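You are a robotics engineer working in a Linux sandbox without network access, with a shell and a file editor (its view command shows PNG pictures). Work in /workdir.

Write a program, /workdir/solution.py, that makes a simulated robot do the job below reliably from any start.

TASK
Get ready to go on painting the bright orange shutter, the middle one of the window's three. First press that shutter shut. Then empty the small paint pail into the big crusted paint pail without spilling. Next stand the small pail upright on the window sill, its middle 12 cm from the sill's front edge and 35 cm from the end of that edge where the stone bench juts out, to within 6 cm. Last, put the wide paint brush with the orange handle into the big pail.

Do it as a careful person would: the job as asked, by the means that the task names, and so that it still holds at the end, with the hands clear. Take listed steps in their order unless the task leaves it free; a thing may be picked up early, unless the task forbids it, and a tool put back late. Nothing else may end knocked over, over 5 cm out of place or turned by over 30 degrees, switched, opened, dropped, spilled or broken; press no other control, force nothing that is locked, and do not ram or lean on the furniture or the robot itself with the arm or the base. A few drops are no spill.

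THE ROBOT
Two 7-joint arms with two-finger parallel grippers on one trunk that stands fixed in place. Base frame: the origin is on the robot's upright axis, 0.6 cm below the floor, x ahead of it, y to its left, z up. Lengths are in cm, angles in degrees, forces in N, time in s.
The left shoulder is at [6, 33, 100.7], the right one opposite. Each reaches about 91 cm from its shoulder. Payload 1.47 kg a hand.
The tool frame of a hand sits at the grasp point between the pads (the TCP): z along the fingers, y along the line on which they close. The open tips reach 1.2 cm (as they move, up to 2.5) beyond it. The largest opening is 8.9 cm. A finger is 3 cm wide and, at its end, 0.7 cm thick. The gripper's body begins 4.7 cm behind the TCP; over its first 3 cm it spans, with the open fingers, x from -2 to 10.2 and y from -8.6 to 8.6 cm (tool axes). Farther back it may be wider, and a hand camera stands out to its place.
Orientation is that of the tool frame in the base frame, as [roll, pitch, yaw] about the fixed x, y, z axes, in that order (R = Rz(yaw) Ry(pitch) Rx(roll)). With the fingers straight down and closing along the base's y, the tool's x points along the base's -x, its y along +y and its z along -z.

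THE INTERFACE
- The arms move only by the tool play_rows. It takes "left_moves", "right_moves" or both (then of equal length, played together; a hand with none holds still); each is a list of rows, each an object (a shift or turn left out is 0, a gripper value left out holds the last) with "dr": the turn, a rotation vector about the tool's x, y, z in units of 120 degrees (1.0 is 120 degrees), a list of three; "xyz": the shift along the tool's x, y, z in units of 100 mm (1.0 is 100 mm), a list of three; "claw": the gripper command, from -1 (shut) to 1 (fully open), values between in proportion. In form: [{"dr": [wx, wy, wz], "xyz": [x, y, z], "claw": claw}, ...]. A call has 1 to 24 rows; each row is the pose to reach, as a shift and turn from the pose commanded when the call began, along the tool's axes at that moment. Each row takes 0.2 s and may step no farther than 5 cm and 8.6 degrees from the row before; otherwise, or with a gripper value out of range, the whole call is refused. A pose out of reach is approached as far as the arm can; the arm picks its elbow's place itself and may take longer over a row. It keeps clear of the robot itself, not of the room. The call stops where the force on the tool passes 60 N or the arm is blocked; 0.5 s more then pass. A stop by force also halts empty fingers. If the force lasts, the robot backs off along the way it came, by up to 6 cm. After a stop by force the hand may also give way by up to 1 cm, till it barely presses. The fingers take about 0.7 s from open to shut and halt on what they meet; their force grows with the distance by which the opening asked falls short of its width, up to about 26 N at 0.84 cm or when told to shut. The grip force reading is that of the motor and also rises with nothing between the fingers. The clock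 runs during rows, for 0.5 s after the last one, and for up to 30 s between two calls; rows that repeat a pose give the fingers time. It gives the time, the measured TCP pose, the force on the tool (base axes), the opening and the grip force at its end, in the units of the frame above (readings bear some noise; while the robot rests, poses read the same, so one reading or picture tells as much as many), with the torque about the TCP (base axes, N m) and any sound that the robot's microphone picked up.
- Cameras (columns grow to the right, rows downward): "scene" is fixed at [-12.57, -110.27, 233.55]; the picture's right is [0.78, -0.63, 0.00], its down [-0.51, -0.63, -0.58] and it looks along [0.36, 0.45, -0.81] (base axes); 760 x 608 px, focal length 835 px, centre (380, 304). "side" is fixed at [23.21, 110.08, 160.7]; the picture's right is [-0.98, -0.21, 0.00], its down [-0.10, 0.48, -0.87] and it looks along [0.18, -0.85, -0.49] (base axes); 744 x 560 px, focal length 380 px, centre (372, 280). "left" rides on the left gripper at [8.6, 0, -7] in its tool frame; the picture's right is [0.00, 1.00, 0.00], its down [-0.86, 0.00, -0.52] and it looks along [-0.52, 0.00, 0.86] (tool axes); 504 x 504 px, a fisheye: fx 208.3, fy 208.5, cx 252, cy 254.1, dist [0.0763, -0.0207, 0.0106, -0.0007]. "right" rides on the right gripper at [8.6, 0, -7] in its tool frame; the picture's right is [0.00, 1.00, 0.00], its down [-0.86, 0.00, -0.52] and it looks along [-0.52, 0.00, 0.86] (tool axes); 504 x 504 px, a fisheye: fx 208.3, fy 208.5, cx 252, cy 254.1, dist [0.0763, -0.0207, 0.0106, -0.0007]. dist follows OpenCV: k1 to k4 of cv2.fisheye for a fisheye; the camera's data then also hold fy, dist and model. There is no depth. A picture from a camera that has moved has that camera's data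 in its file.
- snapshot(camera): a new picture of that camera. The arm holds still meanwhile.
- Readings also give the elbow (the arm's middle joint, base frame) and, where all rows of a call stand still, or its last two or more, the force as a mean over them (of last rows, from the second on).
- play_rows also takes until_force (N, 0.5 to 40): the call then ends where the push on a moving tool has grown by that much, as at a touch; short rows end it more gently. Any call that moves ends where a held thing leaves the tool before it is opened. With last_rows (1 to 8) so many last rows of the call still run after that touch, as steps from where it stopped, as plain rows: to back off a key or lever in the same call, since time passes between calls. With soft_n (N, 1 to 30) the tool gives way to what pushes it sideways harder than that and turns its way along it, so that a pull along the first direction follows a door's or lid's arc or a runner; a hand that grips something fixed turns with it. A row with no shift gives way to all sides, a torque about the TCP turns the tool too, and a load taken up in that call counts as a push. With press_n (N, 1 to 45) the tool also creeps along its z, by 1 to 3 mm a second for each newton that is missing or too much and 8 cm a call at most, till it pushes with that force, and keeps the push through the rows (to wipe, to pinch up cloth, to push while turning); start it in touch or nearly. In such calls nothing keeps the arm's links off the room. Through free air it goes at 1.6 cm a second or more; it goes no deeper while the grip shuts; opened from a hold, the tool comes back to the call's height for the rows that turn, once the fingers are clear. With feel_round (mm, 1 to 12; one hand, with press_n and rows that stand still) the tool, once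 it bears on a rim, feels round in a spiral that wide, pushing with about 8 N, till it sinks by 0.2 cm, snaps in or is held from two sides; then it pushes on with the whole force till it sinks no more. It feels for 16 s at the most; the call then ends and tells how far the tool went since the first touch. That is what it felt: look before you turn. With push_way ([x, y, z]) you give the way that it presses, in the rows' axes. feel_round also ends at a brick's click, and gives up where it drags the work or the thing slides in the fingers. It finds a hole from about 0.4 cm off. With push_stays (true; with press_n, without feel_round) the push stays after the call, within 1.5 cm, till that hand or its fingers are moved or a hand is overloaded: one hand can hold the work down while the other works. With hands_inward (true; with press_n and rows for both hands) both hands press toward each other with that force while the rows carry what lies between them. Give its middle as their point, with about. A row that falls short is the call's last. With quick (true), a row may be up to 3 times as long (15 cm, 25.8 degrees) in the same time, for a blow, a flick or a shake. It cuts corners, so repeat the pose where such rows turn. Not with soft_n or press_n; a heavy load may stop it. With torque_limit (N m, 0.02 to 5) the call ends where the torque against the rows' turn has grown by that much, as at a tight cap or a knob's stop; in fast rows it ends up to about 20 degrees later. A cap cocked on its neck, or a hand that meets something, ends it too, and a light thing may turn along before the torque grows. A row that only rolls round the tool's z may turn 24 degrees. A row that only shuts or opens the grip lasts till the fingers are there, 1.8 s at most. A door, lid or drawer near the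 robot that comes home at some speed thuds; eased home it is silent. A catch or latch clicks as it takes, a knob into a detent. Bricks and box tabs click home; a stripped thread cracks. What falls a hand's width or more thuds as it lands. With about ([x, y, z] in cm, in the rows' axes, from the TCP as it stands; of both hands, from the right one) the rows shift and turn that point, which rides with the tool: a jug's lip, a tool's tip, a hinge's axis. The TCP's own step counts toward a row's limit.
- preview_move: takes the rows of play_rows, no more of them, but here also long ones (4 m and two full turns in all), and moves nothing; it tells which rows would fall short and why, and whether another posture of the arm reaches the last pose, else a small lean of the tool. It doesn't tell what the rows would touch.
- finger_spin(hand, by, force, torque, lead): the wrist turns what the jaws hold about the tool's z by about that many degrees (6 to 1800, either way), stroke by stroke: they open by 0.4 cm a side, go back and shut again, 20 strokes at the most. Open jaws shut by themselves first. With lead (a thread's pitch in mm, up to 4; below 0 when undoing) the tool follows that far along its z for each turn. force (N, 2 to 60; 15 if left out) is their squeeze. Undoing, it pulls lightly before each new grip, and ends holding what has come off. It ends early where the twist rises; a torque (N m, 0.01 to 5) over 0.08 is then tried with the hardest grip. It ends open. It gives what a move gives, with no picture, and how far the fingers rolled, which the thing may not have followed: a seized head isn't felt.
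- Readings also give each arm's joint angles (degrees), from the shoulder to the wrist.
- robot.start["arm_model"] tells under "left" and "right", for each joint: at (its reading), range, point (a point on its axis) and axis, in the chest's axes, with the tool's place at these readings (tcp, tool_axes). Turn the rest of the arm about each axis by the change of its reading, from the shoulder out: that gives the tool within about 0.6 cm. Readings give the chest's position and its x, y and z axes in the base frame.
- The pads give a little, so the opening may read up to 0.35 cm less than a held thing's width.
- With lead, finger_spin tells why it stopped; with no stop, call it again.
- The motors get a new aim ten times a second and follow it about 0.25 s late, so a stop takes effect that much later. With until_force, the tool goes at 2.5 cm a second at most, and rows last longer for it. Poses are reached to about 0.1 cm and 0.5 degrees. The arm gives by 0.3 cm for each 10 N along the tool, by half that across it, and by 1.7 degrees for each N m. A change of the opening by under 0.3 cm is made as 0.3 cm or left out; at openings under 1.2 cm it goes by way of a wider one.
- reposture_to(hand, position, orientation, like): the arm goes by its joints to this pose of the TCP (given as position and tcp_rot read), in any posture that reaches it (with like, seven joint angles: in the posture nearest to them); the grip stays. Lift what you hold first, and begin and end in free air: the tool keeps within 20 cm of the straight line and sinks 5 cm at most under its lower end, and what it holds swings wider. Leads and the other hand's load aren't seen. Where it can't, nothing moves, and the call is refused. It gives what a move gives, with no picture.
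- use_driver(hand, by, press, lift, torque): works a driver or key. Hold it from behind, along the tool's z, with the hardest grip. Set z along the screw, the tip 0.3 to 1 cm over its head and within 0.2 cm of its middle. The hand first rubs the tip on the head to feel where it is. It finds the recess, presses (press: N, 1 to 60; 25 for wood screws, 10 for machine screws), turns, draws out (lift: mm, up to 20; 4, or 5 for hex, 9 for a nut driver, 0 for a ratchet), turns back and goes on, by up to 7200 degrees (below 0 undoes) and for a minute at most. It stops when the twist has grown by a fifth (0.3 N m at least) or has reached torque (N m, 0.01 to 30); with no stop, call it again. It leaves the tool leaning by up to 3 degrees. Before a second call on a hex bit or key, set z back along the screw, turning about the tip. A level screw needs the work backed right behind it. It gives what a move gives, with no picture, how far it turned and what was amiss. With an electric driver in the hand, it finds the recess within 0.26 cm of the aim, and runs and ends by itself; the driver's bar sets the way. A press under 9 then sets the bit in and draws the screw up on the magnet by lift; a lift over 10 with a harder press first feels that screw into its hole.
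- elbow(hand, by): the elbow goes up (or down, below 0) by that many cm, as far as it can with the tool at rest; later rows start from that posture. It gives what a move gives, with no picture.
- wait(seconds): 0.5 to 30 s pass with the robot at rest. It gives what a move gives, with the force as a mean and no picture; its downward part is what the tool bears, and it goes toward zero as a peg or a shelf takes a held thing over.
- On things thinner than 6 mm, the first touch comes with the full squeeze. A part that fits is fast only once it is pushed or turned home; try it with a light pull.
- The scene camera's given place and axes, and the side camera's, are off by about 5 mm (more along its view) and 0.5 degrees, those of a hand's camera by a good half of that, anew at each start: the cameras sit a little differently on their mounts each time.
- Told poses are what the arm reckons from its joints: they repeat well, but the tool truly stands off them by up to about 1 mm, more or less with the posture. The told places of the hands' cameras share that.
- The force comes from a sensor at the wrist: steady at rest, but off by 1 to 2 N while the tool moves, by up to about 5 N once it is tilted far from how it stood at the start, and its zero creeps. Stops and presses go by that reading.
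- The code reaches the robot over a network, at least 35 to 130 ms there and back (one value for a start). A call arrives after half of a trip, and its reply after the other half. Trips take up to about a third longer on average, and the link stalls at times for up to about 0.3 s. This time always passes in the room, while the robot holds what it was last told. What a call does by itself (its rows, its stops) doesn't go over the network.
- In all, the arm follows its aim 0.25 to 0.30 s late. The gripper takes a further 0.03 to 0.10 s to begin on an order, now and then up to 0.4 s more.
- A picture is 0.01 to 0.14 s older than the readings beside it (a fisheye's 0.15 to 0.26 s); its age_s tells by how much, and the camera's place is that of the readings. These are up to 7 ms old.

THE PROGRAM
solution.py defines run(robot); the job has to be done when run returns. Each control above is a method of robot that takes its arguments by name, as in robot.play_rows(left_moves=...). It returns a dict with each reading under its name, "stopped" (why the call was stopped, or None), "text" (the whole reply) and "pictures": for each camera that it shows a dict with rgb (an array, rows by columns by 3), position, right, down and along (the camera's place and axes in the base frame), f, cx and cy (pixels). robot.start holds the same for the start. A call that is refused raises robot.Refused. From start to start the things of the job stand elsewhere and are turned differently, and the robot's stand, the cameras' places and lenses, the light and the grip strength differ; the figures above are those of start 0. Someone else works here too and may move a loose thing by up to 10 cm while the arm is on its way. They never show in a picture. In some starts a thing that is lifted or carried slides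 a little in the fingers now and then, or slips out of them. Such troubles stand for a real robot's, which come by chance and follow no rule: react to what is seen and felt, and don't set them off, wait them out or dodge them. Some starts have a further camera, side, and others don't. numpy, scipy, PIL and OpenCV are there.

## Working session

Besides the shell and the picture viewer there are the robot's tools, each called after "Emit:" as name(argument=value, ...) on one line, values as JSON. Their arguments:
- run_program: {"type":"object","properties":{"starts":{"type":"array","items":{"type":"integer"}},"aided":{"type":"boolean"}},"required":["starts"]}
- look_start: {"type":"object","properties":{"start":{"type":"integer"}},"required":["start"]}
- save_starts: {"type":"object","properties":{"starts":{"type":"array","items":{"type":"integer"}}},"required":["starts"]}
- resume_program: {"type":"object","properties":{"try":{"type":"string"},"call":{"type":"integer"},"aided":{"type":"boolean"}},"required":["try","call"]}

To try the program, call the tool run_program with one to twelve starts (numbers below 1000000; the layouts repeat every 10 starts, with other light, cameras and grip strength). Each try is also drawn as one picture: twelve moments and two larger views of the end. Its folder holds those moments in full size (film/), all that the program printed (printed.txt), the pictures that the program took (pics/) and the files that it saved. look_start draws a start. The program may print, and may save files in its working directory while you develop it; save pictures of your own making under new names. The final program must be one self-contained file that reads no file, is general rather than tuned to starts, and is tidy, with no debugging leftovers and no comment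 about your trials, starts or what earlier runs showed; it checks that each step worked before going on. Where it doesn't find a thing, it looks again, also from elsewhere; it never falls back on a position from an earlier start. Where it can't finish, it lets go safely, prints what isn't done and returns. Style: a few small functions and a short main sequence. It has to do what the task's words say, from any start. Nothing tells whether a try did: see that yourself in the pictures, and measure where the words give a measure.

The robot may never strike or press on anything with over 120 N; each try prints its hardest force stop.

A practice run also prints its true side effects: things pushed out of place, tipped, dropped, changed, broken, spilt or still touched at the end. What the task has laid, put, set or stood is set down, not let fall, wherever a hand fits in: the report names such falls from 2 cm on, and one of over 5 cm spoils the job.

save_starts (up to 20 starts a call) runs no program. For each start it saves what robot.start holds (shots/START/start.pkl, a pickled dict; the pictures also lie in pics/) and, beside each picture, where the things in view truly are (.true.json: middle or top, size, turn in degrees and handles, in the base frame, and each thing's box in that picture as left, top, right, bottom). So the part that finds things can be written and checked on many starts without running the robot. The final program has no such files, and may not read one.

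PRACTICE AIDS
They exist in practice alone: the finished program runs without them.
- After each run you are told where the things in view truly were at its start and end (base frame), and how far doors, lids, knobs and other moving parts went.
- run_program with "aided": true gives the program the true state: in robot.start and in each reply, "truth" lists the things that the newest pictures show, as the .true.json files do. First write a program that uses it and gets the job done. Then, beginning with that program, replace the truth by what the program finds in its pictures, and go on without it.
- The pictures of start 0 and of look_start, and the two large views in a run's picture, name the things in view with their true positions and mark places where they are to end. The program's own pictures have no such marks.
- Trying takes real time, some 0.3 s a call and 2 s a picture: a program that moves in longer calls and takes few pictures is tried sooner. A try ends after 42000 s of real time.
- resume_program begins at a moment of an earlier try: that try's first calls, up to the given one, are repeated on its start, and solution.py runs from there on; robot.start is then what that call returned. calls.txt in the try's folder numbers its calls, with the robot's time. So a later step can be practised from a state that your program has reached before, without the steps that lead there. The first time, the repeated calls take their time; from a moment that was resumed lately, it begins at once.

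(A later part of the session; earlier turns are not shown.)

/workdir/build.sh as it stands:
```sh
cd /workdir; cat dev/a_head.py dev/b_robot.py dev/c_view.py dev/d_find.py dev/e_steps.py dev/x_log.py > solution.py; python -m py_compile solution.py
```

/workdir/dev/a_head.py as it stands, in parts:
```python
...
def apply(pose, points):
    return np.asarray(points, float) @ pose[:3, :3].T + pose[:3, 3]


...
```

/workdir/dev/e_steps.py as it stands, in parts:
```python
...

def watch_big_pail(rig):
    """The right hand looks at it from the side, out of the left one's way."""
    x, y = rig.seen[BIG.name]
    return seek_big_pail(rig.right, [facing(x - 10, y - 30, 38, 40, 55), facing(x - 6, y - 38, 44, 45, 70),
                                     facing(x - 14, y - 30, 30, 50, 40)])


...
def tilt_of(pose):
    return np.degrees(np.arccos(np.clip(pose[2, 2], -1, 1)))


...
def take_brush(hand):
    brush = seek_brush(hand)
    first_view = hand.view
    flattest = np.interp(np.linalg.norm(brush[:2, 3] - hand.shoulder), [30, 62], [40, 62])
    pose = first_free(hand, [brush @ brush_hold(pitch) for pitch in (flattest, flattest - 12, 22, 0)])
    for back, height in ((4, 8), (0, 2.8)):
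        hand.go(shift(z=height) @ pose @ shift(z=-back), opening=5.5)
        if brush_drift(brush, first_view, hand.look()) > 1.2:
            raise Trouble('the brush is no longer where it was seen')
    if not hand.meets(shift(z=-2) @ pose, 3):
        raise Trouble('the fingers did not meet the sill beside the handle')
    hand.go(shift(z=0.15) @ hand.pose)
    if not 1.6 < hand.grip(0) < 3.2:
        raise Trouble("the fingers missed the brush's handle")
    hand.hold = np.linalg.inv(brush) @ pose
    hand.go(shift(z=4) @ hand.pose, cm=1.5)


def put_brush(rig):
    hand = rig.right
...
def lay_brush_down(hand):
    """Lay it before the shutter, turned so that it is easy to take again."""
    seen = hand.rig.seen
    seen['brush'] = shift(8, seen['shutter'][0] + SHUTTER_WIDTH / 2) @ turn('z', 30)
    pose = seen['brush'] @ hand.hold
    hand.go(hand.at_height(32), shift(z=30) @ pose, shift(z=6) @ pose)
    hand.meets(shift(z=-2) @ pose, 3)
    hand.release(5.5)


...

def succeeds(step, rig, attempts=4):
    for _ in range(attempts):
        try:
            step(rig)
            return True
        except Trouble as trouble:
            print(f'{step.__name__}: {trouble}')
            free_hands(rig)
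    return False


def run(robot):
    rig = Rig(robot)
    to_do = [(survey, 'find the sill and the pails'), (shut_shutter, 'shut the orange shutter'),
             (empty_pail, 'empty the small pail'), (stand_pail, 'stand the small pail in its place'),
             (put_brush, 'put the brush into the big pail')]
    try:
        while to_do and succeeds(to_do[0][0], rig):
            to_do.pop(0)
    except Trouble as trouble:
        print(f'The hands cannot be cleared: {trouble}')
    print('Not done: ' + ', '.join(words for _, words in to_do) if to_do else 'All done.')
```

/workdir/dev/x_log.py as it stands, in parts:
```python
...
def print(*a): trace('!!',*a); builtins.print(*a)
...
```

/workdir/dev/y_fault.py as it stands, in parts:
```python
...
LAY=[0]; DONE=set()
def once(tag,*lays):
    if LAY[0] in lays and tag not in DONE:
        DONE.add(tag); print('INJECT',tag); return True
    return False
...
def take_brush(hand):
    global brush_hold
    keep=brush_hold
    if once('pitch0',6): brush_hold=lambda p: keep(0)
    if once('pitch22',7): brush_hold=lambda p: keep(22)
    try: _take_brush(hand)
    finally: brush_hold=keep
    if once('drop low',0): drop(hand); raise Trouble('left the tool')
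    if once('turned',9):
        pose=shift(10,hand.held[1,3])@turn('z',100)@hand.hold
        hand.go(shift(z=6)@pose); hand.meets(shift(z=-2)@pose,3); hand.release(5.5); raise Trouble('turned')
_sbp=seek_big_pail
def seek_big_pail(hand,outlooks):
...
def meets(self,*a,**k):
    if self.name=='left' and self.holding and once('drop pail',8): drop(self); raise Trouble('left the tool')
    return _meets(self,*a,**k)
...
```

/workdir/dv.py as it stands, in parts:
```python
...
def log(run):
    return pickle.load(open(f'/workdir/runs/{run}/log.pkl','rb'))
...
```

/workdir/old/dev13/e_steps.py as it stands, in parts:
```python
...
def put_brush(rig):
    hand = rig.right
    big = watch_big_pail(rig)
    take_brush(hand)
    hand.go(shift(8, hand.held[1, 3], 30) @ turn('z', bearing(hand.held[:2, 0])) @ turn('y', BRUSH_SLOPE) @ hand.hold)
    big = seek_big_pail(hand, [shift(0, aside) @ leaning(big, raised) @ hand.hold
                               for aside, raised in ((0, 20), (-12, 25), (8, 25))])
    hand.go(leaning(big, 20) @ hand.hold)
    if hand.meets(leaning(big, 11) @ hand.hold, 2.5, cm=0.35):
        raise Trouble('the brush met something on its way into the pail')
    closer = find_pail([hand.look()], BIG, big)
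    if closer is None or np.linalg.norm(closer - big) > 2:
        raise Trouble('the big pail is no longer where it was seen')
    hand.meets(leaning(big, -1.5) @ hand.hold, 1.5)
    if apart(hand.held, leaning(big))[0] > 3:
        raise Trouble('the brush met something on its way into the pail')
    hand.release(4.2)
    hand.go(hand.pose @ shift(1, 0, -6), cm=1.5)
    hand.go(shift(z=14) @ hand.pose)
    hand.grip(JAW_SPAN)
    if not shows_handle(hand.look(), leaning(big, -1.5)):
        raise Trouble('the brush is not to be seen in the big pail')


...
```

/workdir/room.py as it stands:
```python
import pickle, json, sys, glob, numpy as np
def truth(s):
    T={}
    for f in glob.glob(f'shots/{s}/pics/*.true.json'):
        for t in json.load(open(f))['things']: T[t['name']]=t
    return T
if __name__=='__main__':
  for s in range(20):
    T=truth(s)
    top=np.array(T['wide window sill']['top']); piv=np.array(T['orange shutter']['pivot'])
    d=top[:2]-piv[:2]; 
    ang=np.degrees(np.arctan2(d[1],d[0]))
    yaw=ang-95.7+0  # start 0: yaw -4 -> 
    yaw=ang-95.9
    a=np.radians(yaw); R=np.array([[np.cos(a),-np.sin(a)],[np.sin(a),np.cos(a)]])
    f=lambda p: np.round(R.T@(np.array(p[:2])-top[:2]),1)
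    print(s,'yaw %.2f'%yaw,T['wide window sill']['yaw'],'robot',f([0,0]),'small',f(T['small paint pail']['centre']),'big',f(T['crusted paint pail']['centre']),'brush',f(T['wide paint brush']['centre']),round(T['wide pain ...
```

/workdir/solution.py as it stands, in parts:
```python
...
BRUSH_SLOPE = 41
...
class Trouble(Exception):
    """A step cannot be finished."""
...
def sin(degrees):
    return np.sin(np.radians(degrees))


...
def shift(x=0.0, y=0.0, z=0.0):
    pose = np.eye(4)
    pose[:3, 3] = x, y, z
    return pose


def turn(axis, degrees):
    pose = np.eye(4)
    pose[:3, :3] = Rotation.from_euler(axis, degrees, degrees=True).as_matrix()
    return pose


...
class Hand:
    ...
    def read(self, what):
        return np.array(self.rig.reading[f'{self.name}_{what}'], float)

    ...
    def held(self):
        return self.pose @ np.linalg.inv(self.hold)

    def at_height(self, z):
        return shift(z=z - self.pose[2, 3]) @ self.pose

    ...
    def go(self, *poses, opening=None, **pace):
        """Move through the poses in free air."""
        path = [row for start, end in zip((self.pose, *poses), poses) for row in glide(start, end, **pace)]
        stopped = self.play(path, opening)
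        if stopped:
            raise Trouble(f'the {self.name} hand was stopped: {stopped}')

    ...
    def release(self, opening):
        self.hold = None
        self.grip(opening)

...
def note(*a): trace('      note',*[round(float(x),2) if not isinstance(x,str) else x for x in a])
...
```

```bash
cd /workdir && python - <<'EOF'
def sub(path, old, new):
    s=open(path).read(); assert s.count(old)==1,(path,old,s.count(old)); open(path,'w').write(s.replace(old,new))
E='dev/e_steps.py'
sub(E,'''    watch_big_pail(rig)
    take_brush(hand)''','''    big = watch_big_pail(rig)
    take_brush(hand)''')
sub(E,'''    hand.go(shift(z=4) @ hand.pose, cm=1.5)
''','''    hand.go(shift(z=4) @ hand.pose, cm=1.5)
    if hand.hold[0, 2] < sin(BRUSH_SLOPE - 5):
        raise Trouble('the brush has to be turned and taken again with a flatter hand')
''')
sub(E,'''    hand.go(hand.at_height(32), shift(z=30) @ pose, shift(z=6) @ pose)
''','''    if tilt_of(hand.held) > 10:
        hand.go(hand.at_height(32), shift(z=30) @ pose)
    hand.go(shift(z=6) @ pose)
''')
sub(E,'''             (put_brush, 'put the brush into the big pail')]''','''             (put_brush, 'put the brush into the big pail'), (stand_pail, 'see that the small pail is still in place')]''')
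F='dev/y_fault.py'
sub(F,'''    if once('turned',9):
        pose=shift(10,hand.held[1,3])@turn('z',100)@hand.hold
        hand.go(shift(z=6)@pose); hand.meets(shift(z=-2)@pose,3); hand.release(5.5); raise Trouble('turned')
''','')
sub(F,"if once('pitch0',6)","if once('pitch0',6,9,2,8)")
sub(F,"_sbp=seek_big_pail",'''_lay=lay_brush_down
def lay_brush_down(hand):
    if once('turned',9,2,8):
        x,dy,h={9:(10,-8,95),2:(11,9,-40),8:(2,8,55)}[LAY[0]]
        pose=shift(x,hand.held[1,3]+dy)@turn('z',h)@hand.hold
        hand.go(shift(z=6)@pose); hand.meets(shift(z=-2)@pose,3); hand.release(5.5)
    else: _lay(hand)
_sbp=seek_big_pail''')
EOF
sh build.sh && cat dev/y_fault.py >> solution.py && python -m py_compile solution.py; python -m pyflakes solution.py 2>&1 | head
```

```text
python3.13: No module named pyflakes
```

Emit:
run_program(starts=[9], aided=true)

```text
start 9: the program ran to its end; ended at 297 s after 209 calls; force stops 0; side effects: none; picture: runs/015_start9/film.png
truly, at the start (base frame, cm): orange shutter middle [60.6, -81.1, 129.5], turned to 13.0 degrees (shut 0.0, open 100.0); small paint pail middle [54.8, 22.1, 78.5], turned 85.0 degrees; crusted paint pail middle [51.1, -7.1, 80.3], turned -143.0 degrees; wide window sill top [49.4, 32.0, 72.3], turned -90.0 degrees; wide paint brush middle [42.3, -75.8, 73.1], turned 28.0 degrees; dull red shutter middle [64.9, -38.8, 129.3], turned to 0.0 degrees (shut 0.0, open 100.0)
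truly, at the end (base frame, cm): orange shutter middle [64.8, -81.0, 129.5], turned to -0.0 degrees (shut 0.0, open 100.0); small paint pail middle [48.5, 28.9, 78.5], turned 100.0 degrees; crusted paint pail middle [51.1, -7.1, 80.3], turned -143.0 degrees; wide window sill top [49.4, 32.0, 72.3], turned -90.0 degrees; wide paint brush middle [49.2, -9.5, 81.7], turned 50.0 degrees; bristles middle [55.4, -2.1, 74.5], turned to -1.5 degrees (shut 0.0, open 28.0); dull red shutter foot bolt middle [62.2, -23.3, 78.1], slid to 2.5 (shut 2.5, open 0.0); water spray bottle trigger middle [57.8, 55.0, 90.3], turned to -0.0 degrees (shut 0.0, open 20.0); water spray bottle middle [54.9, 54.0, 83.5], turned -160.0 degrees; dull red shutter middle [64.9, -38.8, 129.3], turned to 0.0 degrees (shut 0.0, open 100.0)
truly, parts that move: orange shutter turns from 0 (shut) to 100 (open) degrees: 13 at the start, -0 to 13 on the way, -0 at the end; dull red shutter turns from 0 (shut) to 100 (open) degrees: 0 at the start, 0 to 0 on the way, 0 at the end; water spray bottle trigger turns from 0 (shut) to 20 (open) degrees: -0 at the start, -0 to -0 on the way, -0 at the end; orange shutter foot bolt slides from 25 (shut) to 0 (open) mm: 0 at the start, 0 to 0 on the way, 0 at the end; bristles turns from 0 (shut) to 28 (open) degrees: 0.2 at the start, -3.3 to 0.3 on the way, -1.5 at the end; brown shutter foot bolt slides from 25 (shut) to 0 (open) mm: 0 at the start, 0 to 0 on the way, 0 at the end; dull red shutter foot bolt slides from 25 (shut) to 0 (open) mm: 25 at the start, 25 to 25 on the way, 25 at the end
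frame err [ 0.3 -0.2  0.2] 0.1
INJECT pitch0
put_brush: the brush has to be turned and taken again with a flatter hand
INJECT turned
put_brush: the brush has to be turned and taken again with a flatter hand
put_brush: the right hand was stopped: stopped in row 3 (right hand): the held thing left the tool; the commanded pose is now the measured one
All done.
```

```bash
cd /workdir && grep -A200 "INJECT turned" runs/015_start9/trace.txt | grep -v "look\|free_hands/release" | cut -c1-160 | sed 's/take_brush\/take_brush/tb/' | head -52
```

```text
!! INJECT turned
 166.4 free_hands/lay_brush_down r [10.0, -147.9, 8.5] F [-0.6, 0.5, -1.2] w 1.95 q [-52, 45, 0, 78, 0, 57, -147]  
 171.1 free_hands/lay_brush_down/meets/meets r [10.0, -147.8, 2.2] F [-0.1, -0.1, 0.1] w 1.95 q [-52, 51, 0, 79, 0, 50, -147] stopped in row 18 (right hand): th
 172.3 free_hands/lay_brush_down/release/grip r [10.0, -147.8, 2.2] F [-0.13, 0.01, 0.11] w 5.49 q [-52, 51, 0, 79, 0, 50, -147]  
 175.6 free_hands r [10.0, -147.8, 7.3] F [-0.2, 0.0, -0.1] w 5.49 q [-52, 46, 0, 78, 0, 56, -147]  
 177.4 free_hands r [10.0, -147.8, 29.9] F [-0.2, 0.1, -0.5] w 5.49 q [-52, 41, 1, 50, 0, 90, -147]  
 180.5 put_brush/watch_big_pail/seek_big_pail/seek_big_pail r [5.0, -101.6, 38.1] F [0.0, -0.2, 0.5] w 5.49 q [-44, -32, 8, 132, 45, 85, -98]  
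      note big pail 1.13
      seen big pail err [-0.1 -0.9]
 184.5 put_brush/tb/seek_brush r [5.1, -140.0, 28.0] F [0.0, -0.8, 0.3] w 5.49 q [-58, 7, 1, 107, 22, 56, -68]  
      note brush 0.85 0.8
      seen brush err [0. 0.]
   preview put_brush/tb/first_free/reaches right hand would fall short: row 1, 2, 3 (row 1: the arm is stretched; short by 14.2 cm and 52.0 d
   preview put_brush/tb/first_free/reaches right hand would fall short: row 1, 2, 3 (row 1: the arm is stretched; short by 12.0 cm and 46.0 d
   preview put_brush/tb/first_free/reaches right hand would fall short: row 1, 2, 3 (row 1: the arm is stretched; short by 4.8 cm and 22.0 de
 190.2 put_brush/tb r [10.2, -147.8, 14.6] F [-0.5, -0.2, 0.0] w 5.49 q [-58, 41, 10, 74, -7, 65, -143]  
 192.5 put_brush/tb r [10.2, -147.7, 5.4] F [-0.1, -0.3, 0.1] w 5.49 q [-58, 48, 9, 78, -8, 54, -142]  
 197.0 put_brush/tb/meets/meets r [10.2, -147.7, 1.9] F [0.3, -0.3, 0.4] w 5.49 q [-58, 52, 9, 78, -9, 51, -142] stopped in row 14 (right han
 197.8 put_brush/tb r [10.2, -147.7, 2.0] F [-0.1, -0.2, -0.2] w 5.49 q [-58, 52, 9, 78, -9, 51, -142]  
 199.2 put_brush/tb/grip r [10.3, -147.8, 2.2] F [-0.69, 0.13, 2.13] w 1.95 q [-58, 51, 9, 78, -9, 51, -142]  
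      held wide paint brush [-0.   0.2  1.7]
 200.4 put_brush/tb r [10.2, -147.7, 6.1] F [-0.2, -0.4, -1.3] w 1.95 q [-58, 48, 9, 78, -8, 55, -142]  
!! put_brush: the brush has to be turned and taken again with a flatter hand
 203.0 free_hands/lay_brush_down/lay_brush_down r [8.0, -145.3, 8.6] F [-0.2, 0.0, -1.1] w 1.95 q [-50, 38, -3, 89, 2, 53, -83]  
 207.7 free_hands/lay_brush_down/lay_brush_down/meets/meets r [8.1, -145.3, 2.2] F [-0.4, -0.2, 0.2] w 1.95 q [-50, 45, -2, 90, 2, 46, -83] stopped in row 17 (r
 209.1 free_hands/lay_brush_down/lay_brush_down/release/grip r [8.1, -145.3, 2.2] F [-0.28, -0.04, 0.15] w 5.49 q [-50, 45, -2, 90, 2, 46, -83]  
 212.4 free_hands r [8.0, -145.3, 7.2] F [-0.5, -0.2, -0.2] w 5.49 q [-50, 40, -2, 90, 2, 51, -83]  
 214.3 free_hands r [7.9, -145.3, 30.0] F [-0.3, -0.2, -0.4] w 5.49 q [-50, 30, -3, 66, 2, 84, -83]  
 217.4 put_brush/watch_big_pail/seek_big_pail/seek_big_pail r [4.9, -101.8, 37.9] F [0.3, -0.7, 0.5] w 5.49 q [-39, -32, 4, 132, 43, 82, -97]  
      note big pail 1.12
      seen big pail err [-0.  -0.8]
 221.7 put_brush/tb/seek_brush r [5.1, -145.4, 27.9] F [-0.2, -0.6, 0.6] w 5.49 q [-56, 16, -5, 95, 24, 60, -71]  
      note brush 0.83 0.73
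      seen brush err [-0.1 -0.3]
 226.1 put_brush/tb r [4.8, -147.6, 12.4] F [0.3, -1.3, 0.9] w 5.49 q [-79, 50, 7, 77, 54, 82, -128]  
 228.3 put_brush/tb r [7.7, -145.8, 5.5] F [0.3, -1.8, 1.3] w 5.49 q [-76, 57, 8, 77, 56, 76, -132]  
 232.9 put_brush/tb/meets/meets r [7.7, -145.8, 2.1] F [0.4, -1.6, 1.6] w 5.49 q [-76, 62, 8, 75, 55, 74, -134] stopped in row 14 (right hand
 233.7 put_brush/tb r [7.8, -145.8, 2.1] F [0.2, -1.5, 0.8] w 5.49 q [-76, 61, 8, 75, 55, 74, -134]  
 235.1 put_brush/tb/grip r [7.8, -145.8, 2.2] F [0.43, -1.89, 1.41] w 1.95 q [-76, 61, 8, 75, 55, 74, -134]  
      held wide paint brush [-4.7 -0.   3.1]
 236.4 put_brush/tb r [7.7, -145.8, 6.2] F [0.5, -1.3, 0.8] w 0.0 q [-77, 56, 8, 78, 55, 76, -132] stopped in row 3 (right hand): the held th
!! put_brush: the right hand was stopped: stopped in row 3 (right hand): the held thing left the tool; the commanded pose is now the measured one
 240.0 free_hands r [3.9, -148.0, 8.5] F [0.5, -1.1, 0.7] w 4.59 q [-80, 55, 7, 75, 53, 81, -130]  
 242.1 free_hands r [4.0, -148.0, 30.0] F [0.7, -1.3, 1.2] w 4.59 q [-82, 39, 8, 70, 53, 94, -113]  
 245.9 put_brush/watch_big_pail/seek_big_pail/seek_big_pail r [4.9, -101.8, 38.0] F [0.1, -0.7, 0.5] w 4.59 q [-65, -35, 22, 130, 51, 93, -105]  
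      note big pail 1.13
      seen big pail err [-0.  -0.8]
 250.2 put_brush/tb/seek_brush r [5.1, -145.7, 28.0] F [-0.3, -1.0, 0.7] w 4.59 q [-78, 17, 21, 95, 15, 58, -66]  
      note brush 0.85 0.72
      seen brush err [-0.1 -0.2]
 254.6 put_brush/tb r [4.7, -147.7, 12.5] F [0.2, -0.9, 0.6] w 5.52 q [-94, 55, 30, 77, 36, 74, -121]  
 257.1 put_brush/tb r [7.8, -145.8, 5.5] F [0.3, -1.2, 0.4] w 5.52 q [-92, 62, 31, 78, 35, 67, -124]  
```

Emit:
run_program(starts=[1,2,4,8], aided=true)

```text
start 1: the program ran to its end; ended at 271 s after 167 calls; force stops 0; side effects: none; picture: runs/016_start1/film.png
truly, at the start (base frame, cm): orange shutter middle [82.2, -65.8, 130.2], turned to 13.0 degrees (shut 0.0, open 100.0); small paint pail middle [66.7, 41.8, 79.3], turned 65.0 degrees; crusted paint pail middle [68.9, 6.2, 81.0], turned -79.0 degrees; wide window sill top [65.8, 46.8, 73.0], turned -88.0 degrees; wide paint brush middle [63.6, -61.3, 73.8], turned 30.0 degrees
truly, at the end (base frame, cm): orange shutter middle [86.4, -65.5, 130.2], turned to -0.0 degrees (shut 0.0, open 100.0); small paint pail middle [65.4, 43.3, 79.3], turned 54.0 degrees; crusted paint pail middle [68.7, 6.0, 81.0], turned -79.0 degrees; wide window sill top [65.8, 46.8, 73.0], turned -88.0 degrees; wide paint brush middle [66.6, 3.9, 82.4], turned 43.0 degrees; bristles middle [73.6, 10.5, 75.3], turned to -1.6 degrees (shut 0.0, open 28.0); dull red shutter foot bolt middle [81.2, -7.9, 78.8], slid to 2.5 (shut 2.5, open 0.0); water spray bottle trigger middle [73.2, 70.1, 91.0], turned to -0.0 degrees (shut 0.0, open 20.0); water spray bottle middle [70.4, 69.0, 84.2], turned -158.0 degrees; dull red shutter middle [84.6, -23.3, 130.1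], turned to 0.0 degrees (shut 0.0, open 100.0)
truly, parts that move: orange shutter turns from 0 (shut) to 100 (open) degrees: 13 at the start, -0 to 13 on the way, -0 at the end; water spray bottle trigger turns from 0 (shut) to 20 (open) degrees: -0 at the start, -0 to -0 on the way, -0 at the end; orange shutter foot bolt slides from 25 (shut) to 0 (open) mm: 0 at the start, 0 to 0 on the way, 0 at the end; bristles turns from 0 (shut) to 28 (open) degrees: 0.2 at the start, -2.6 to 0.7 on the way, -1.6 at the end; brown shutter foot bolt slides from 25 (shut) to 0 (open) mm: 0 at the start, 0 to 0 on the way, 0 at the end; dull red shutter turns from 0 (shut) to 100 (open) degrees: 0 at the start, 0 to 0 on the way, 0 at the end; dull red shutter foot bolt slides from 25 (shut) to 0 (open) mm: 25 at the start, 25 to 25 on the way, 25 at the end
frame err [ 0.2 -0.2  0.1] -0.3
INJECT moved brush
put_brush: injected
slid free_hands/lay_brush_down/lay_brush_down wide paint brush [-0.5 -0.   1.2] 13
All done.

start 2: the program ran to its end; ended at 294 s after 188 calls; force stops 0; side effects: none; picture: runs/016_start2/film.png
truly, at the start (base frame, cm): orange shutter middle [67.3, -74.2, 128.9], turned to 13.0 degrees (shut 0.0, open 100.0); small paint pail middle [57.0, 25.0, 77.9], turned 81.0 degrees; crusted paint pail middle [51.5, -4.6, 79.7], turned -87.0 degrees; wide window sill top [50.7, 38.3, 71.6], turned -87.0 degrees; wide paint brush middle [48.7, -69.8, 72.5], turned 31.0 degrees
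truly, at the end (base frame, cm): orange shutter middle [71.4, -73.9, 128.9], turned to -0.0 degrees (shut 0.0, open 100.0); small paint pail middle [50.1, 35.1, 77.9], turned 109.0 degrees; crusted paint pail middle [51.5, -4.6, 79.7], turned -87.0 degrees; wide window sill top [50.7, 38.3, 71.6], turned -87.0 degrees; wide paint brush middle [49.7, -6.9, 81.1], turned 51.0 degrees; bristles middle [55.8, 0.6, 73.9], turned to -0.5 degrees (shut 0.0, open 28.0); dull red shutter foot bolt middle [66.2, -16.4, 77.4], slid to 2.5 (shut 2.5, open 0.0); water spray bottle trigger middle [58.1, 61.7, 89.7], turned to -0.0 degrees (shut 0.0, open 20.0); water spray bottle middle [55.3, 60.5, 82.9], turned -157.0 degrees; dull red shutter middle [69.6, -31.8, 128.7], turned to 0.0 degrees (shut 0.0, open 100.0)
truly, parts that move: orange shutter turns from 0 (shut) to 100 (open) degrees: 13 at the start, -0 to 13 on the way, -0 at the end; water spray bottle trigger turns from 0 (shut) to 20 (open) degrees: -0 at the start, -0 to -0 on the way, -0 at the end; orange shutter foot bolt slides from 25 (shut) to 0 (open) mm: 0 at the start, 0 to 0 on the way, 0 at the end; bristles turns from 0 (shut) to 28 (open) degrees: 0.2 at the start, -6.4 to 0.3 on the way, -0.5 at the end; dull red shutter turns from 0 (shut) to 100 (open) degrees: 0 at the start, 0 to 0 on the way, 0 at the end; brown shutter foot bolt slides from 25 (shut) to 0 (open) mm: 0 at the start, 0 to 0 on the way, 0 at the end; dull red shutter foot bolt slides from 25 (shut) to 0 (open) mm: 25 at the start, 25 to 25 on the way, 25 at the end
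frame err [ 0.7 -0.2  0.1] 0.1
INJECT moved pour
empty_pail: injected
INJECT pitch0
put_brush: the brush has to be turned and taken again with a flatter hand
INJECT turned
All done.

start 4: the program ran to its end; ended at 271 s after 200 calls; force stops 0; side effects: none; picture: runs/016_start4/film.png
truly, at the start (base frame, cm): orange shutter middle [46.6, -55.3, 128.3], turned to 13.0 degrees (shut 0.0, open 100.0); small paint pail middle [45.3, 45.1, 77.3], turned 93.0 degrees; crusted paint pail middle [41.4, 9.2, 79.1], turned 30.0 degrees; wide window sill top [47.4, 58.4, 71.0], turned -96.0 degrees; wide paint brush middle [28.9, -48.0, 71.9], turned 22.0 degrees; dull red shutter middle [55.3, -13.7, 128.1], turned to 0.0 degrees (shut 0.0, open 100.0)
truly, at the end (base frame, cm): orange shutter middle [50.7, -55.6, 128.3], turned to -0.0 degrees (shut 0.0, open 100.0); small paint pail middle [45.9, 55.6, 77.3], turned 96.0 degrees; crusted paint pail middle [41.4, 9.2, 79.1], turned 30.0 degrees; wide window sill top [47.4, 58.4, 71.0], turned -96.0 degrees; wide paint brush middle [39.2, 7.0, 80.6], turned 43.0 degrees; dull red shutter foot bolt middle [54.3, 2.0, 76.8], slid to 2.5 (shut 2.5, open 0.0); water spray bottle trigger middle [58.2, 80.4, 89.1], turned to -0.0 degrees (shut 0.0, open 20.0); water spray bottle middle [55.2, 79.7, 82.3], turned -166.0 degrees; dull red shutter middle [55.3, -13.7, 128.1], turned to 0.0 degrees (shut 0.0, open 100.0)
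truly, parts that move: orange shutter turns from 0 (shut) to 100 (open) degrees: 13 at the start, -0 to 13 on the way, -0 at the end; dull red shutter turns from 0 (shut) to 100 (open) degrees: 0 at the start, 0 to 0 on the way, 0 at the end; water spray bottle trigger turns from 0 (shut) to 20 (open) degrees: -0 at the start, -0 to -0 on the way, -0 at the end; dull red shutter foot bolt slides from 25 (shut) to 0 (open) mm: 25 at the start, 25 to 25 on the way, 25 at the end; brown shutter foot bolt slides from 25 (shut) to 0 (open) mm: 0 at the start, 0 to 0 on the way, 0 at the end; orange shutter foot bolt slides from 25 (shut) to 0 (open) mm: 0 at the start, 0 to 0 on the way, 0 at the end; bristles turns from 0 (shut) to 28 (open) degrees: 0.2 at the start, -5.2 to 1.2 on the way, -1.6 at the end
frame err [ 0.2 -0.2  0.6] -0.1
slid stand_pail/set_pail_down/set_pail_down small paint pail [-0.2 -0.5 -1.2] 2
moved put_brush/take_brush/take_brush wide paint brush [   6.5 -139.6    0.3] -> [  10.4 -145.4    0.3] 0 22.0 44.0
put_brush: the brush is no longer where it was seen
slid put_brush wide paint brush [-0.9  0.2  1.2] 0
put_brush: the right hand was stopped: stopped in row 1 (right hand): the held thing left the tool; the commanded pose is now the measured one
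INJECT drop high
slid put_brush/seek_big_pail/drop/grip wide paint brush [-8.5 -2.2 29.9] 0
put_brush: left the tool
All done.

start 8: the program ran to its end; ended at 239 s after 171 calls; force stops 0; side effects: none; picture: runs/016_start8/film.png
truly, at the start (base frame, cm): orange shutter middle [46.8, -62.3, 128.8], turned to 13.0 degrees (shut 0.0, open 100.0); small paint pail middle [45.2, 44.2, 77.9], turned -6.0 degrees; crusted paint pail middle [39.9, 12.5, 79.6], turned -101.0 degrees; wide window sill top [46.5, 51.4, 71.6], turned -96.0 degrees; wide paint brush middle [29.0, -55.3, 72.4], turned 22.0 degrees; dull red shutter middle [55.1, -20.6, 128.7], turned to 0.0 degrees (shut 0.0, open 100.0)
truly, at the end (base frame, cm): orange shutter middle [50.9, -62.6, 128.8], turned to -0.0 degrees (shut 0.0, open 100.0); small paint pail middle [45.6, 45.2, 77.9], turned -9.0 degrees; crusted paint pail middle [39.9, 12.5, 79.6], turned -101.0 degrees; wide window sill top [46.5, 51.4, 71.6], turned -96.0 degrees; wide paint brush middle [37.8, 10.4, 81.1], turned 44.0 degrees; bristles middle [44.7, 17.2, 74.0], turned to -1.2 degrees (shut 0.0, open 28.0); dull red shutter foot bolt middle [53.9, -4.9, 77.4], slid to 2.5 (shut 2.5, open 0.0); water spray bottle trigger middle [57.1, 73.5, 89.6], turned to -0.0 degrees (shut 0.0, open 20.0); water spray bottle middle [54.1, 72.7, 82.8], turned -166.0 degrees; dull red shutter middle [55.1, -20.6, 128.7], turned to 0.0 degrees (shut 0.0, open 100.0)
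truly, parts that move: orange shutter turns from 0 (shut) to 100 (open) degrees: 13 at the start, -0 to 13 on the way, -0 at the end; dull red shutter turns from 0 (shut) to 100 (open) degrees: 0 at the start, 0 to 0 on the way, 0 at the end; orange shutter foot bolt slides from 25 (shut) to 0 (open) mm: 0 at the start, 0 to 0 on the way, 0 at the end; water spray bottle trigger turns from 0 (shut) to 20 (open) degrees: -0 at the start, -0 to -0 on the way, -0 at the end; dull red shutter foot bolt slides from 25 (shut) to 0 (open) mm: 25 at the start, 25 to 25 on the way, 25 at the end; brown shutter foot bolt slides from 25 (shut) to 0 (open) mm: 0 at the start, 0 to 0 on the way, 0 at the end; bristles turns from 0 (shut) to 28 (open) degrees: 0.2 at the start, -4.7 to 0.3 on the way, -1.2 at the end
frame err [0.6 0.4 0.1] -0.4
INJECT drop pail
slid stand_pail/set_pail_down/set_pail_down/meets/drop/grip small paint pail [-0.1  3.1  3. ] 10
slid stand_pail/set_pail_down/set_pail_down/meets/drop/grip small paint pail [ 0.  -1.6  0.3] 11
stand_pail: left the tool
slid free_hands/set_pail_down/set_pail_down/meets/meets small paint pail [ 0.2 -1.4 -0.8] 0
INJECT pitch0
put_brush: the brush has to be turned and taken again with a flatter hand
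INJECT turned
All done.
```

```bash
cd /workdir && python - <<'EOF'
from dv import *
L,_=log('016_start1')
last=None
for i,e in enumerate(L):
    t=e[2].get('crusted paint pail')
    if t and t['centre']!=last: print(i,e[0],e[3]['time'],t['centre']); last=t['centre']
F=L[-1][3]['frame']
for n in ('dull red shutter','orange shutter'):
    print(n,apply(np.linalg.inv(F),L[-1][2][n]['handles']).round(1))
EOF
grep -B6 -A22 "INJECT moved brush" runs/016_start1/trace.txt | grep -v "look\|free_hands/release\|note" | cut -c1-150 | head -12;  tail -22 runs/016_start1/trace.txt | grep -v look | cut -c1-150
```

```text
0 survey/survey/seek_frame 14.1 [68.9, 6.2, 81.0]
28 put_brush 267.7 [68.7, 6.0, 81.0]
dull red shutter [[ 24.5 -88.2  34.9]]
orange shutter [[  24.7 -129.6   67.4]]
 187.8 put_brush/seek_big_pail/seek_big_pail r [13.4, -75.1, 31.8] F [0.1, -0.2, -0.9] w 1.96 q [18, 36, 18, 61, -3, 64, -21]  
      seen big pail err [-0.  -0.5]
 190.0 put_brush r [13.3, -74.8, 31.9] F [0.4, -0.5, -0.8] w 1.96 q [18, 37, 18, 60, -3, 65, -21]  
 195.5 put_brush/meets/meets r [13.2, -74.9, 22.9] F [0.4, -0.3, -0.7] w 1.96 q [16, 37, 18, 75, -3, 50, -22]  
!! INJECT moved brush
!! put_brush: injected
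!! slid free_hands/lay_brush_down/lay_brush_down wide paint brush [-0.5 -0.   1.2] 13
 200.5 free_hands/lay_brush_down/lay_brush_down r [8.0, -145.2, 32.6] F [0.4, 0.2, -0.5] w 1.96 q [-46, 29, 0, 82, 67, 71, -104]  
 202.4 free_hands/lay_brush_down/lay_brush_down r [7.8, -145.1, 8.7] F [0.5, 0.5, -0.2] w 1.96 q [-47, 48, 3, 87, 75, 61, -128]  
 206.3 free_hands/lay_brush_down/lay_brush_down/meets/meets r [7.7, -145.1, 3.6] F [0.9, 0.2, 0.8] w 1.96 q [-48, 55, 4, 84, 76, 59, -132] stopped in 
 207.8 free_hands/lay_brush_down/lay_brush_down/release/grip r [7.7, -145.1, 3.6] F [0.75, 0.34, 0.55] w 5.49 q [-48, 55, 4, 84, 76, 59, -132]  
 211.2 free_hands r [3.9, -147.2, 6.0] F [1.0, 0.5, 0.6] w 5.49 q [-51, 50, 2, 88, 74, 63, -132]  
 243.9 put_brush/seek_big_pail/seek_big_pail r [13.1, -75.0, 32.0] F [0.2, -0.5, -1.1] w 1.96 q [17, 36, 20, 62, -4, 63, -20]  
      note big pail 0.77
      seen big pail err [-0.1 -0.5]
 246.9 put_brush r [13.3, -74.9, 31.9] F [0.2, -0.4, -0.9] w 1.96 q [17, 37, 19, 60, -4, 65, -20]  
 252.4 put_brush/meets/meets r [13.3, -74.9, 23.0] F [0.4, -0.4, -0.8] w 1.96 q [16, 37, 19, 76, -4, 49, -21]  
      note big pail 0.68
 260.4 put_brush/meets/meets r [13.2, -74.9, 11.9] F [0.4, -0.5, -0.2] w 1.96 q [16, 44, 18, 83, -6, 36, -21] stopped in row 19 (right hand): the forc
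moved put_brush/release/grip wide paint brush [ 12.9 -75.5  10.1] -> [ 12.5 -74.8   9.4] 37 52.0 43.0
 261.7 put_brush/release/grip r [13.2, -74.9, 11.9] F [0.39, -0.29, -0.08] w 4.2 q [16, 44, 18, 83, -6, 36, -21]  
 263.4 put_brush r [12.3, -75.9, 17.9] F [0.2, -0.5, -0.2] w 4.2 q [14, 37, 19, 84, -4, 42, -22]  
 265.1 put_brush r [12.4, -75.9, 32.0] F [0.4, -0.3, 0.5] w 4.2 q [15, 33, 20, 66, -3, 63, -21]  
 266.6 put_brush/grip r [12.5, -76.0, 31.9] F [0.19, -0.41, -0.07] w 8.88 q [15, 33, 20, 66, -3, 63, -21]  
      note handle 0.82
 269.7 stand_pail/pail_in_place/seek_small_pail l [4.6, -35.0, 30.0] F [-0.6, -0.6, 0.5] w 4.59 q [79, -29, -78, 113, -33, 61, 14]  
      note big pail 0.54
      note small pail 1.1
      seen small pail err [-0.3  0.3]
!! All done.
```

```bash
cd /workdir && sed -i 's/def succeeds(step, rig, attempts=4)/def succeeds(step, rig, attempts=6)/' dev/e_steps.py && cat > final.sh <<'EOF'
cd /workdir; cat dev/a_head.py dev/b_robot.py dev/c_view.py dev/d_find.py dev/e_steps.py | grep -v '^ *note(' > solution.py; python -m py_compile solution.py
EOF
sh final.sh; wc solution.py; awk 'length>118{print FILENAME": "FNR": "length}' solution.py; ls runs/016_start1; python - <<'EOF'
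import ast,builtins,symtable
src=open('/workdir/solution.py').read(); t=ast.parse(src)
names={n.id for n in ast.walk(t) if isinstance(n,ast.Name) and isinstance(n.ctx,ast.Load)}|{n.attr for n in ast.walk(t) if isinstance(n,ast.Attribute)}
top=symtable.symtable(src,'s','exec'); defined={s.get_name() for s in top.get_symbols() if s.is_assigned() or s.is_imported() or s.is_namespace()}
print('unused',[d for d in defined if d not in names],[n.name for n in ast.walk(t) if isinstance(n,ast.FunctionDef) and n.name not in names])
def walk(tb):
    for s in tb.get_symbols():
        if s.is_global() and s.is_referenced() and s.get_name() not in defined and not hasattr(builtins,s.get_name()): print('undefined',tb.get_name(),s.get_name())
    for c in tb.get_children(): walk(c)
walk(top)
EOF
sed -n '/looking for things/,$p' solution.py
```

```text
  750  3913 31827 solution.py
solution.py: 744: 119
calls.txt
film
film.png
log.pkl
pics
printed.txt
solution.py
trace.txt
unused ['run', 'optimize'] ['run', '__init__', '__init__', '__init__']
# ---------------------------------------------------------------- looking for things

def seek(hand, name, find, outlooks):
    """Look from one pose after another till the thing is found."""
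    for pose in filter(hand.reaches, outlooks):
        place = find(hand.look(pose))
        if place is not None:
            hand.rig.seen[name] = place
            return place
    raise Trouble(f'the {name} is not to be seen')


def along_sill(hand):
    return [facing(3, hand.shoulder[1] + aside, 38, 22) for aside in (-12, 16, -36)]


def seek_frame(hand, find, x, z):
    """Look from a row of poses, and from another if need be, and work in the frame found there."""
    for row in ((50, 30, 10), (0, 20, 40, 58)):
        views = [hand.look(pose) for pose in filter(hand.reaches, [facing(x, y, z, 15) for y in row])]
        frame = find(views) if len(views) > 1 else None
        if frame is not None:
            hand.rig.frame = hand.rig.frame @ frame
            return
    raise Trouble('the sill is not to be seen')


def seek_small_pail(hand):
    close = []
    if SMALL.name in hand.rig.seen:
        x, y = hand.rig.seen[SMALL.name]
        close = [facing(x - 8, y + aside, height, 15) for aside, height in ((0, 30), (-10, 36), (10, 36))]
    return seek(hand, SMALL.name, find_small_pail, close + along_sill(hand))


def seek_big_pail(hand, outlooks):
    last = hand.rig.seen.get(BIG.name)
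    return seek(hand, BIG.name, lambda view: find_pail([view], BIG, last), outlooks)


def watch_big_pail(rig):
    """The right hand looks at it from the side, out of the left one's way."""
    x, y = rig.seen[BIG.name]
    return seek_big_pail(rig.right, [facing(x - 10, y - 30, 38, 40, 55), facing(x - 6, y - 38, 44, 45, 70),
                                     facing(x - 14, y - 30, 30, 50, 40)])


def confirm_pail(hand, pail, tolerance):
    """The pail's place in a new view, which has to agree with where it was last seen."""
    last = hand.rig.seen[pail.name]
    place = find_pail([hand.look()], pail, last)
    if place is None or np.linalg.norm(place - last) > tolerance:
        raise Trouble(f'the {pail.name} is no longer where it was seen')
    return place


def seek_shutter(hand):
    seen = hand.rig.seen
    middle = seen['shutter'][0] + SHUTTER_WIDTH / 2 if 'shutter' in seen else hand.shoulder[1] - 30
    return seek(hand, 'shutter', lambda view: find_shutter(view, seen[BIG.name][1] - 20),
                [facing(0, middle + aside, 36, 42) for aside in (0, -15, 15, -30)])


def seek_brush(hand):
    seen = hand.rig.seen
    first = seen['brush'][1, 3] if 'brush' in seen else seen['shutter'][0] + SHUTTER_WIDTH / 2
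    along = [first, *np.arange(seen[BIG.name][1] - 22, seen['shutter'][0] - 10, -20)]
    return seek(hand, 'brush', find_brush, [facing(5, y, 28, 22) for y in along])


def unfold_arms(rig):
    """Bring both elbows up and turn the cameras toward the wall, which leaves the wrists room to turn."""
    rig.right.go(shift(18 - rig.right.pose[0, 3]) @ rig.right.pose)
    for hand, place, pitch, swing in ((rig.left, [31, 33, 116], 10, 0), (rig.right, [20, -58, 116], 20, -70)):
        orientation = Rotation.from_matrix(facing(*place, pitch)[:3, :3]).as_euler('xyz', degrees=True)
        rig.call('reposture_to', hand=hand.name, position=place, orientation=list(orientation),
                 like=[swing, -40, 0, 120, 0, 90, swing])


def survey(rig):
    """Find the sill, first from close to the robot and then from right above it, and the pails on it."""
    rig.frame, rig.seen = np.eye(4), {}
    unfold_arms(rig)
    rig.left.grip(0)
    seek_frame(rig.left, find_pail_foot, 33, 116)
    seek_frame(rig.left, find_sill, -10, 37)
    seek_big_pail(rig.left, along_sill(rig.left))
    seek_small_pail(rig.left)


# ---------------------------------------------------------------- the shutter

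def shut_shutter(rig):
    hand = rig.right
    seek_shutter(hand)
    hinge, angle = seek_shutter(hand)
    lever = 22.0
    before = facing(SILL_DEPTH - 10 - lever * sin(angle) / cos(angle), hinge + lever, 38, 70)
    hand.go(before, opening=0)
    try:
        home = any(hand.meets(facing(SILL_DEPTH + 0.5, hinge + lever, 38, 70), force, cm=0.25)
                   and hand.pose[0, 3] > SILL_DEPTH - 4.5 for force in (12, 25, 40))
    finally:
        hand.go(before, opening=JAW_SPAN)
    if not home or seek_shutter(hand)[1] > 3:
        raise Trouble('the shutter still stands ajar')


# ---------------------------------------------------------------- the small pail

def pail_hold(lean):
    """The tool's pose on the pail's sloping wall, from the rim's middle with x toward the lip."""
    on_wall = shift(-7.7, 0, -0.65) @ turn('y', -15) @ turn('z', -90)
    return on_wall @ facing(-1.4 * sin(lean), 0, 0, lean) @ shift(z=2.15)


def clearance(pose, big):
    """How far a hand in this pose keeps from the wall and from the big pail."""
    x, y, z = apply(pose, HAND_OUTLINE).T
    from_pail = np.maximum(np.hypot(x - big[0], y - big[1]) - BIG.radius, z - BIG.height)
    return min(from_pail.min(), SILL_DEPTH - x.max())


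def first_free(hand, poses):
    """The first of these poses in which the hand has room and that it reaches with some to spare."""
    big = hand.rig.seen[BIG.name]
    for pose in sorted(poses, key=lambda pose: -min(clearance(pose, big), 2.5)):
        if clearance(pose, big) > 0.5 and hand.reaches(pose @ shift(z=-10), pose, shift(-1, 0, -1) @ pose):
            return pose
    raise Trouble(f'there is no room for the {hand.name} hand')


def rim_pose(hand, place, hold):
    """A free pose for the hand on the small pail as it stands at a place."""
    return first_free(hand, [shift(*place, SMALL.height) @ turn('z', heading) @ hold
                             for heading in (75, 60, 90, 45, 105, 30, 120, 15, 135, 0, -15)])


def wrist_lean(hand, big):
    """The farther off the big pail, the more the hand leans back toward its shoulder."""
    return np.interp(np.linalg.norm(big - hand.shoulder), [55, 75], [0, 40])


def take_pail(rig):
    hand = rig.left
    place = seek_small_pail(hand)
    hold = pail_hold(wrist_lean(hand, watch_big_pail(rig)))
    pose = rim_pose(hand, place, hold)
    hand.go(pose @ shift(z=-10), opening=4.6)
    hand.tare += hand.load()
    closer = confirm_pail(hand, SMALL, 1.2)
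    if hand.meets(shift(*closer - place) @ pose, 4) or not 0.4 < hand.grip(0) < 2.2:
        raise Trouble("the fingers missed the small pail's rim")
    hand.hold = hold
    hand.go(shift(z=1.5) @ hand.pose, cm=0.6, eased=True)
    if hand.load() < 0.4 or not hand.holding:
        raise Trouble('the small pail did not come up')


def pouring(big, tilt, hold):
    """The hand's pose with the small pail tilted about its lip over the big pail."""
    lean = np.degrees(np.arcsin(-hold[1, 2]))
    ahead = np.interp(tilt, [0, 25, 50, 90], [12, 4, 1, 0])
    height = BIG.height + max(3.5, (SMALL.height + 1) * cos(tilt) - 1.2 * sin(tilt) + 3.5)
    lip = shift(min(big[0] - 1.5, 11), big[1], height) @ turn('z', 90 - max(lean, 6)) @ shift(ahead)
    return lip @ turn('y', tilt) @ shift(-7.7) @ hold


def tilt_of(pose):
    return np.degrees(np.arccos(np.clip(pose[2, 2], -1, 1)))


def tilt_pail(hand, tilt, pace):
    """Tilt the small pail over the big one, by so many degrees a row."""
    now = tilt_of(hand.held)
    tilts = np.linspace(now, tilt, int(abs(tilt - now) / pace) + 2)[1:]
    hand.go(*[pouring(hand.rig.seen[BIG.name], between, hand.hold) for between in tilts])


def empty_pail(rig):
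    hand = rig.left
    take_pail(rig)
    over = pouring(rig.seen[BIG.name], 0, hand.hold)
    hand.go(hand.at_height(over[2, 3]), cm=2.5, eased=True)
    hand.go(over, cm=2, degrees=4, eased=True)
    confirm_pail(rig.right, BIG, 2)
    tilt_pail(hand, 120, 1.25)
    hand.load(3)
    tilt_pail(hand, 0, 5)
    if hand.load() > 2.6:
        raise Trouble('the small pail still weighs too much to be empty')


def set_pail_down(hand, place):
    if tilt_of(hand.held) > 3:
        tilt_pail(hand, 0, 3)
    hand.go(shift(*place - hand.held[:2, 3]) @ hand.pose, cm=2.5, eased=True)
    watch_big_pail(hand.rig)
    pose = rim_pose(hand, place, hand.hold)
    height = max(hand.pose[2, 3], pose[2, 3])
    hand.go(shift(z=height - pose[2, 3]) @ pose, shift(z=min(height - pose[2, 3], 4.5)) @ pose, cm=3, eased=True)
    if not hand.meets(shift(z=-2) @ pose, max(hand.load(), 0) + 2):
        raise Trouble('the small pail did not meet the sill')
    hand.release(4.6)
    hand.rig.seen[SMALL.name] = place
    hand.go(hand.pose @ shift(z=-10), cm=2)


def pail_in_place(hand):
    return not hand.holding and np.linalg.norm(seek_small_pail(hand) - GOAL) < 4


def stand_pail(rig):
    hand = rig.left
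    if pail_in_place(hand):
        return
    if not hand.holding:
        take_pail(rig)
        hand.go(shift(z=BIG.height + 3) @ hand.pose)
    set_pail_down(hand, GOAL)
    if not pail_in_place(hand):
        raise Trouble('the small pail stands off its place')


# ---------------------------------------------------------------- the brush

def brush_hold(pitch):
    """The tool's pose on the handle's neck, from the sill under the brush with x toward the bristles."""
    return facing(np.interp(pitch, [0, 40, 62], [-1.4, -0.1, 1.0]), 0, 0.2, pitch) @ shift(1.5, 0, -2.35)


def leaning(big, raised=0.0):
    """The brush's pose as it leans in the big pail, its handle toward the right arm."""
    return shift(*big, 0.3 + raised) @ turn('z', 50) @ shift(6.8) @ turn('y', BRUSH_SLOPE) @ shift(-14.3)


def take_brush(hand):
    brush = seek_brush(hand)
    first_view = hand.view
    flattest = np.interp(np.linalg.norm(brush[:2, 3] - hand.shoulder), [30, 62], [40, 62])
    pose = first_free(hand, [brush @ brush_hold(pitch) for pitch in (flattest, flattest - 12, 22, 0)])
    for back, height in ((4, 8), (0, 2.8)):
        hand.go(shift(z=height) @ pose @ shift(z=-back), opening=5.5)
        if brush_drift(brush, first_view, hand.look()) > 1.2:
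            raise Trouble('the brush is no longer where it was seen')
    if not hand.meets(shift(z=-2) @ pose, 3):
        raise Trouble('the fingers did not meet the sill beside the handle')
    hand.go(shift(z=0.15) @ hand.pose)
    if not 1.6 < hand.grip(0) < 3.2:
        raise Trouble("the fingers missed the brush's handle")
    hand.hold = np.linalg.inv(brush) @ pose
    hand.go(shift(z=4) @ hand.pose, cm=1.5)
    if hand.hold[0, 2] < sin(BRUSH_SLOPE - 5):
        raise Trouble('the brush has to be turned and taken again with a flatter hand')


def put_brush(rig):
    hand = rig.right
    big = watch_big_pail(rig)
    take_brush(hand)
    hand.go(shift(9, hand.held[1, 3], 30) @ turn('z', bearing(hand.held[:2, 0])) @ turn('y', BRUSH_SLOPE) @ hand.hold)
    big = seek_big_pail(hand, [shift(0, aside) @ leaning(big, raised) @ hand.hold
                               for aside, raised in ((0, 20), (-12, 25), (8, 25))])
    hand.go(leaning(big, 20) @ hand.hold)
    if hand.meets(leaning(big, 11) @ hand.hold, 2.5, cm=0.35):
        raise Trouble('the brush met something on its way into the pail')
    confirm_pail(hand, BIG, 2)
    hand.meets(leaning(big, -1.5) @ hand.hold, 1.5)
    if apart(hand.held, leaning(big))[0] > 3:
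        raise Trouble('the brush met something on its way into the pail')
    hand.release(4.2)
    hand.go(hand.pose @ shift(1, 0, -6), cm=1.5)
    hand.go(shift(z=14) @ hand.pose)
    hand.grip(JAW_SPAN)
    if not shows_handle(hand.look(), leaning(big, -1.5)):
        raise Trouble('the brush is not to be seen in the big pail')


def lay_brush_down(hand):
    """Lay it before the shutter, turned so that it is easy to take again."""
    seen = hand.rig.seen
    seen['brush'] = shift(8, seen['shutter'][0] + SHUTTER_WIDTH / 2) @ turn('z', 30)
    pose = seen['brush'] @ hand.hold
    if tilt_of(hand.held) > 10:
        hand.go(hand.at_height(32), shift(z=30) @ pose)
    hand.go(shift(z=6) @ pose)
    hand.meets(shift(z=-2) @ pose, 3)
    hand.release(5.5)


# ---------------------------------------------------------------- the job

def free_hands(rig):
    """Put back what the hands hold, open them and lift them clear."""
    if rig.left.holding:
        set_pail_down(rig.left, rig.seen[SMALL.name])
    if rig.right.holding:
        lay_brush_down(rig.right)
    for hand in (rig.left, rig.right):
        hand.release(max(hand.read('grip_width'), 4.6))
        if hand.pose[2, 3] < 26:
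            hand.go(hand.pose @ shift(z=-5), cm=2)
            hand.go(hand.at_height(30))


def succeeds(step, rig, attempts=6):
    for _ in range(attempts):
        try:
            step(rig)
            return True
        except Trouble as trouble:
            print(f'{step.__name__}: {trouble}')
            free_hands(rig)
    return False


def run(robot):
    rig = Rig(robot)
    to_do = [(survey, 'find the sill and the pails'), (shut_shutter, 'shut the orange shutter'),
             (empty_pail, 'empty the small pail'), (stand_pail, 'stand the small pail in its place'),
             (put_brush, 'put the brush into the big pail'), (stand_pail, 'see that the small pail is still in place')]
    try:
        while to_do and succeeds(to_do[0][0], rig):
            to_do.pop(0)
    except Trouble as trouble:
        print(f'The hands cannot be cleared: {trouble}')
    print('Not done: ' + ', '.join(words for _, words in to_do) if to_do else 'All done.')
```

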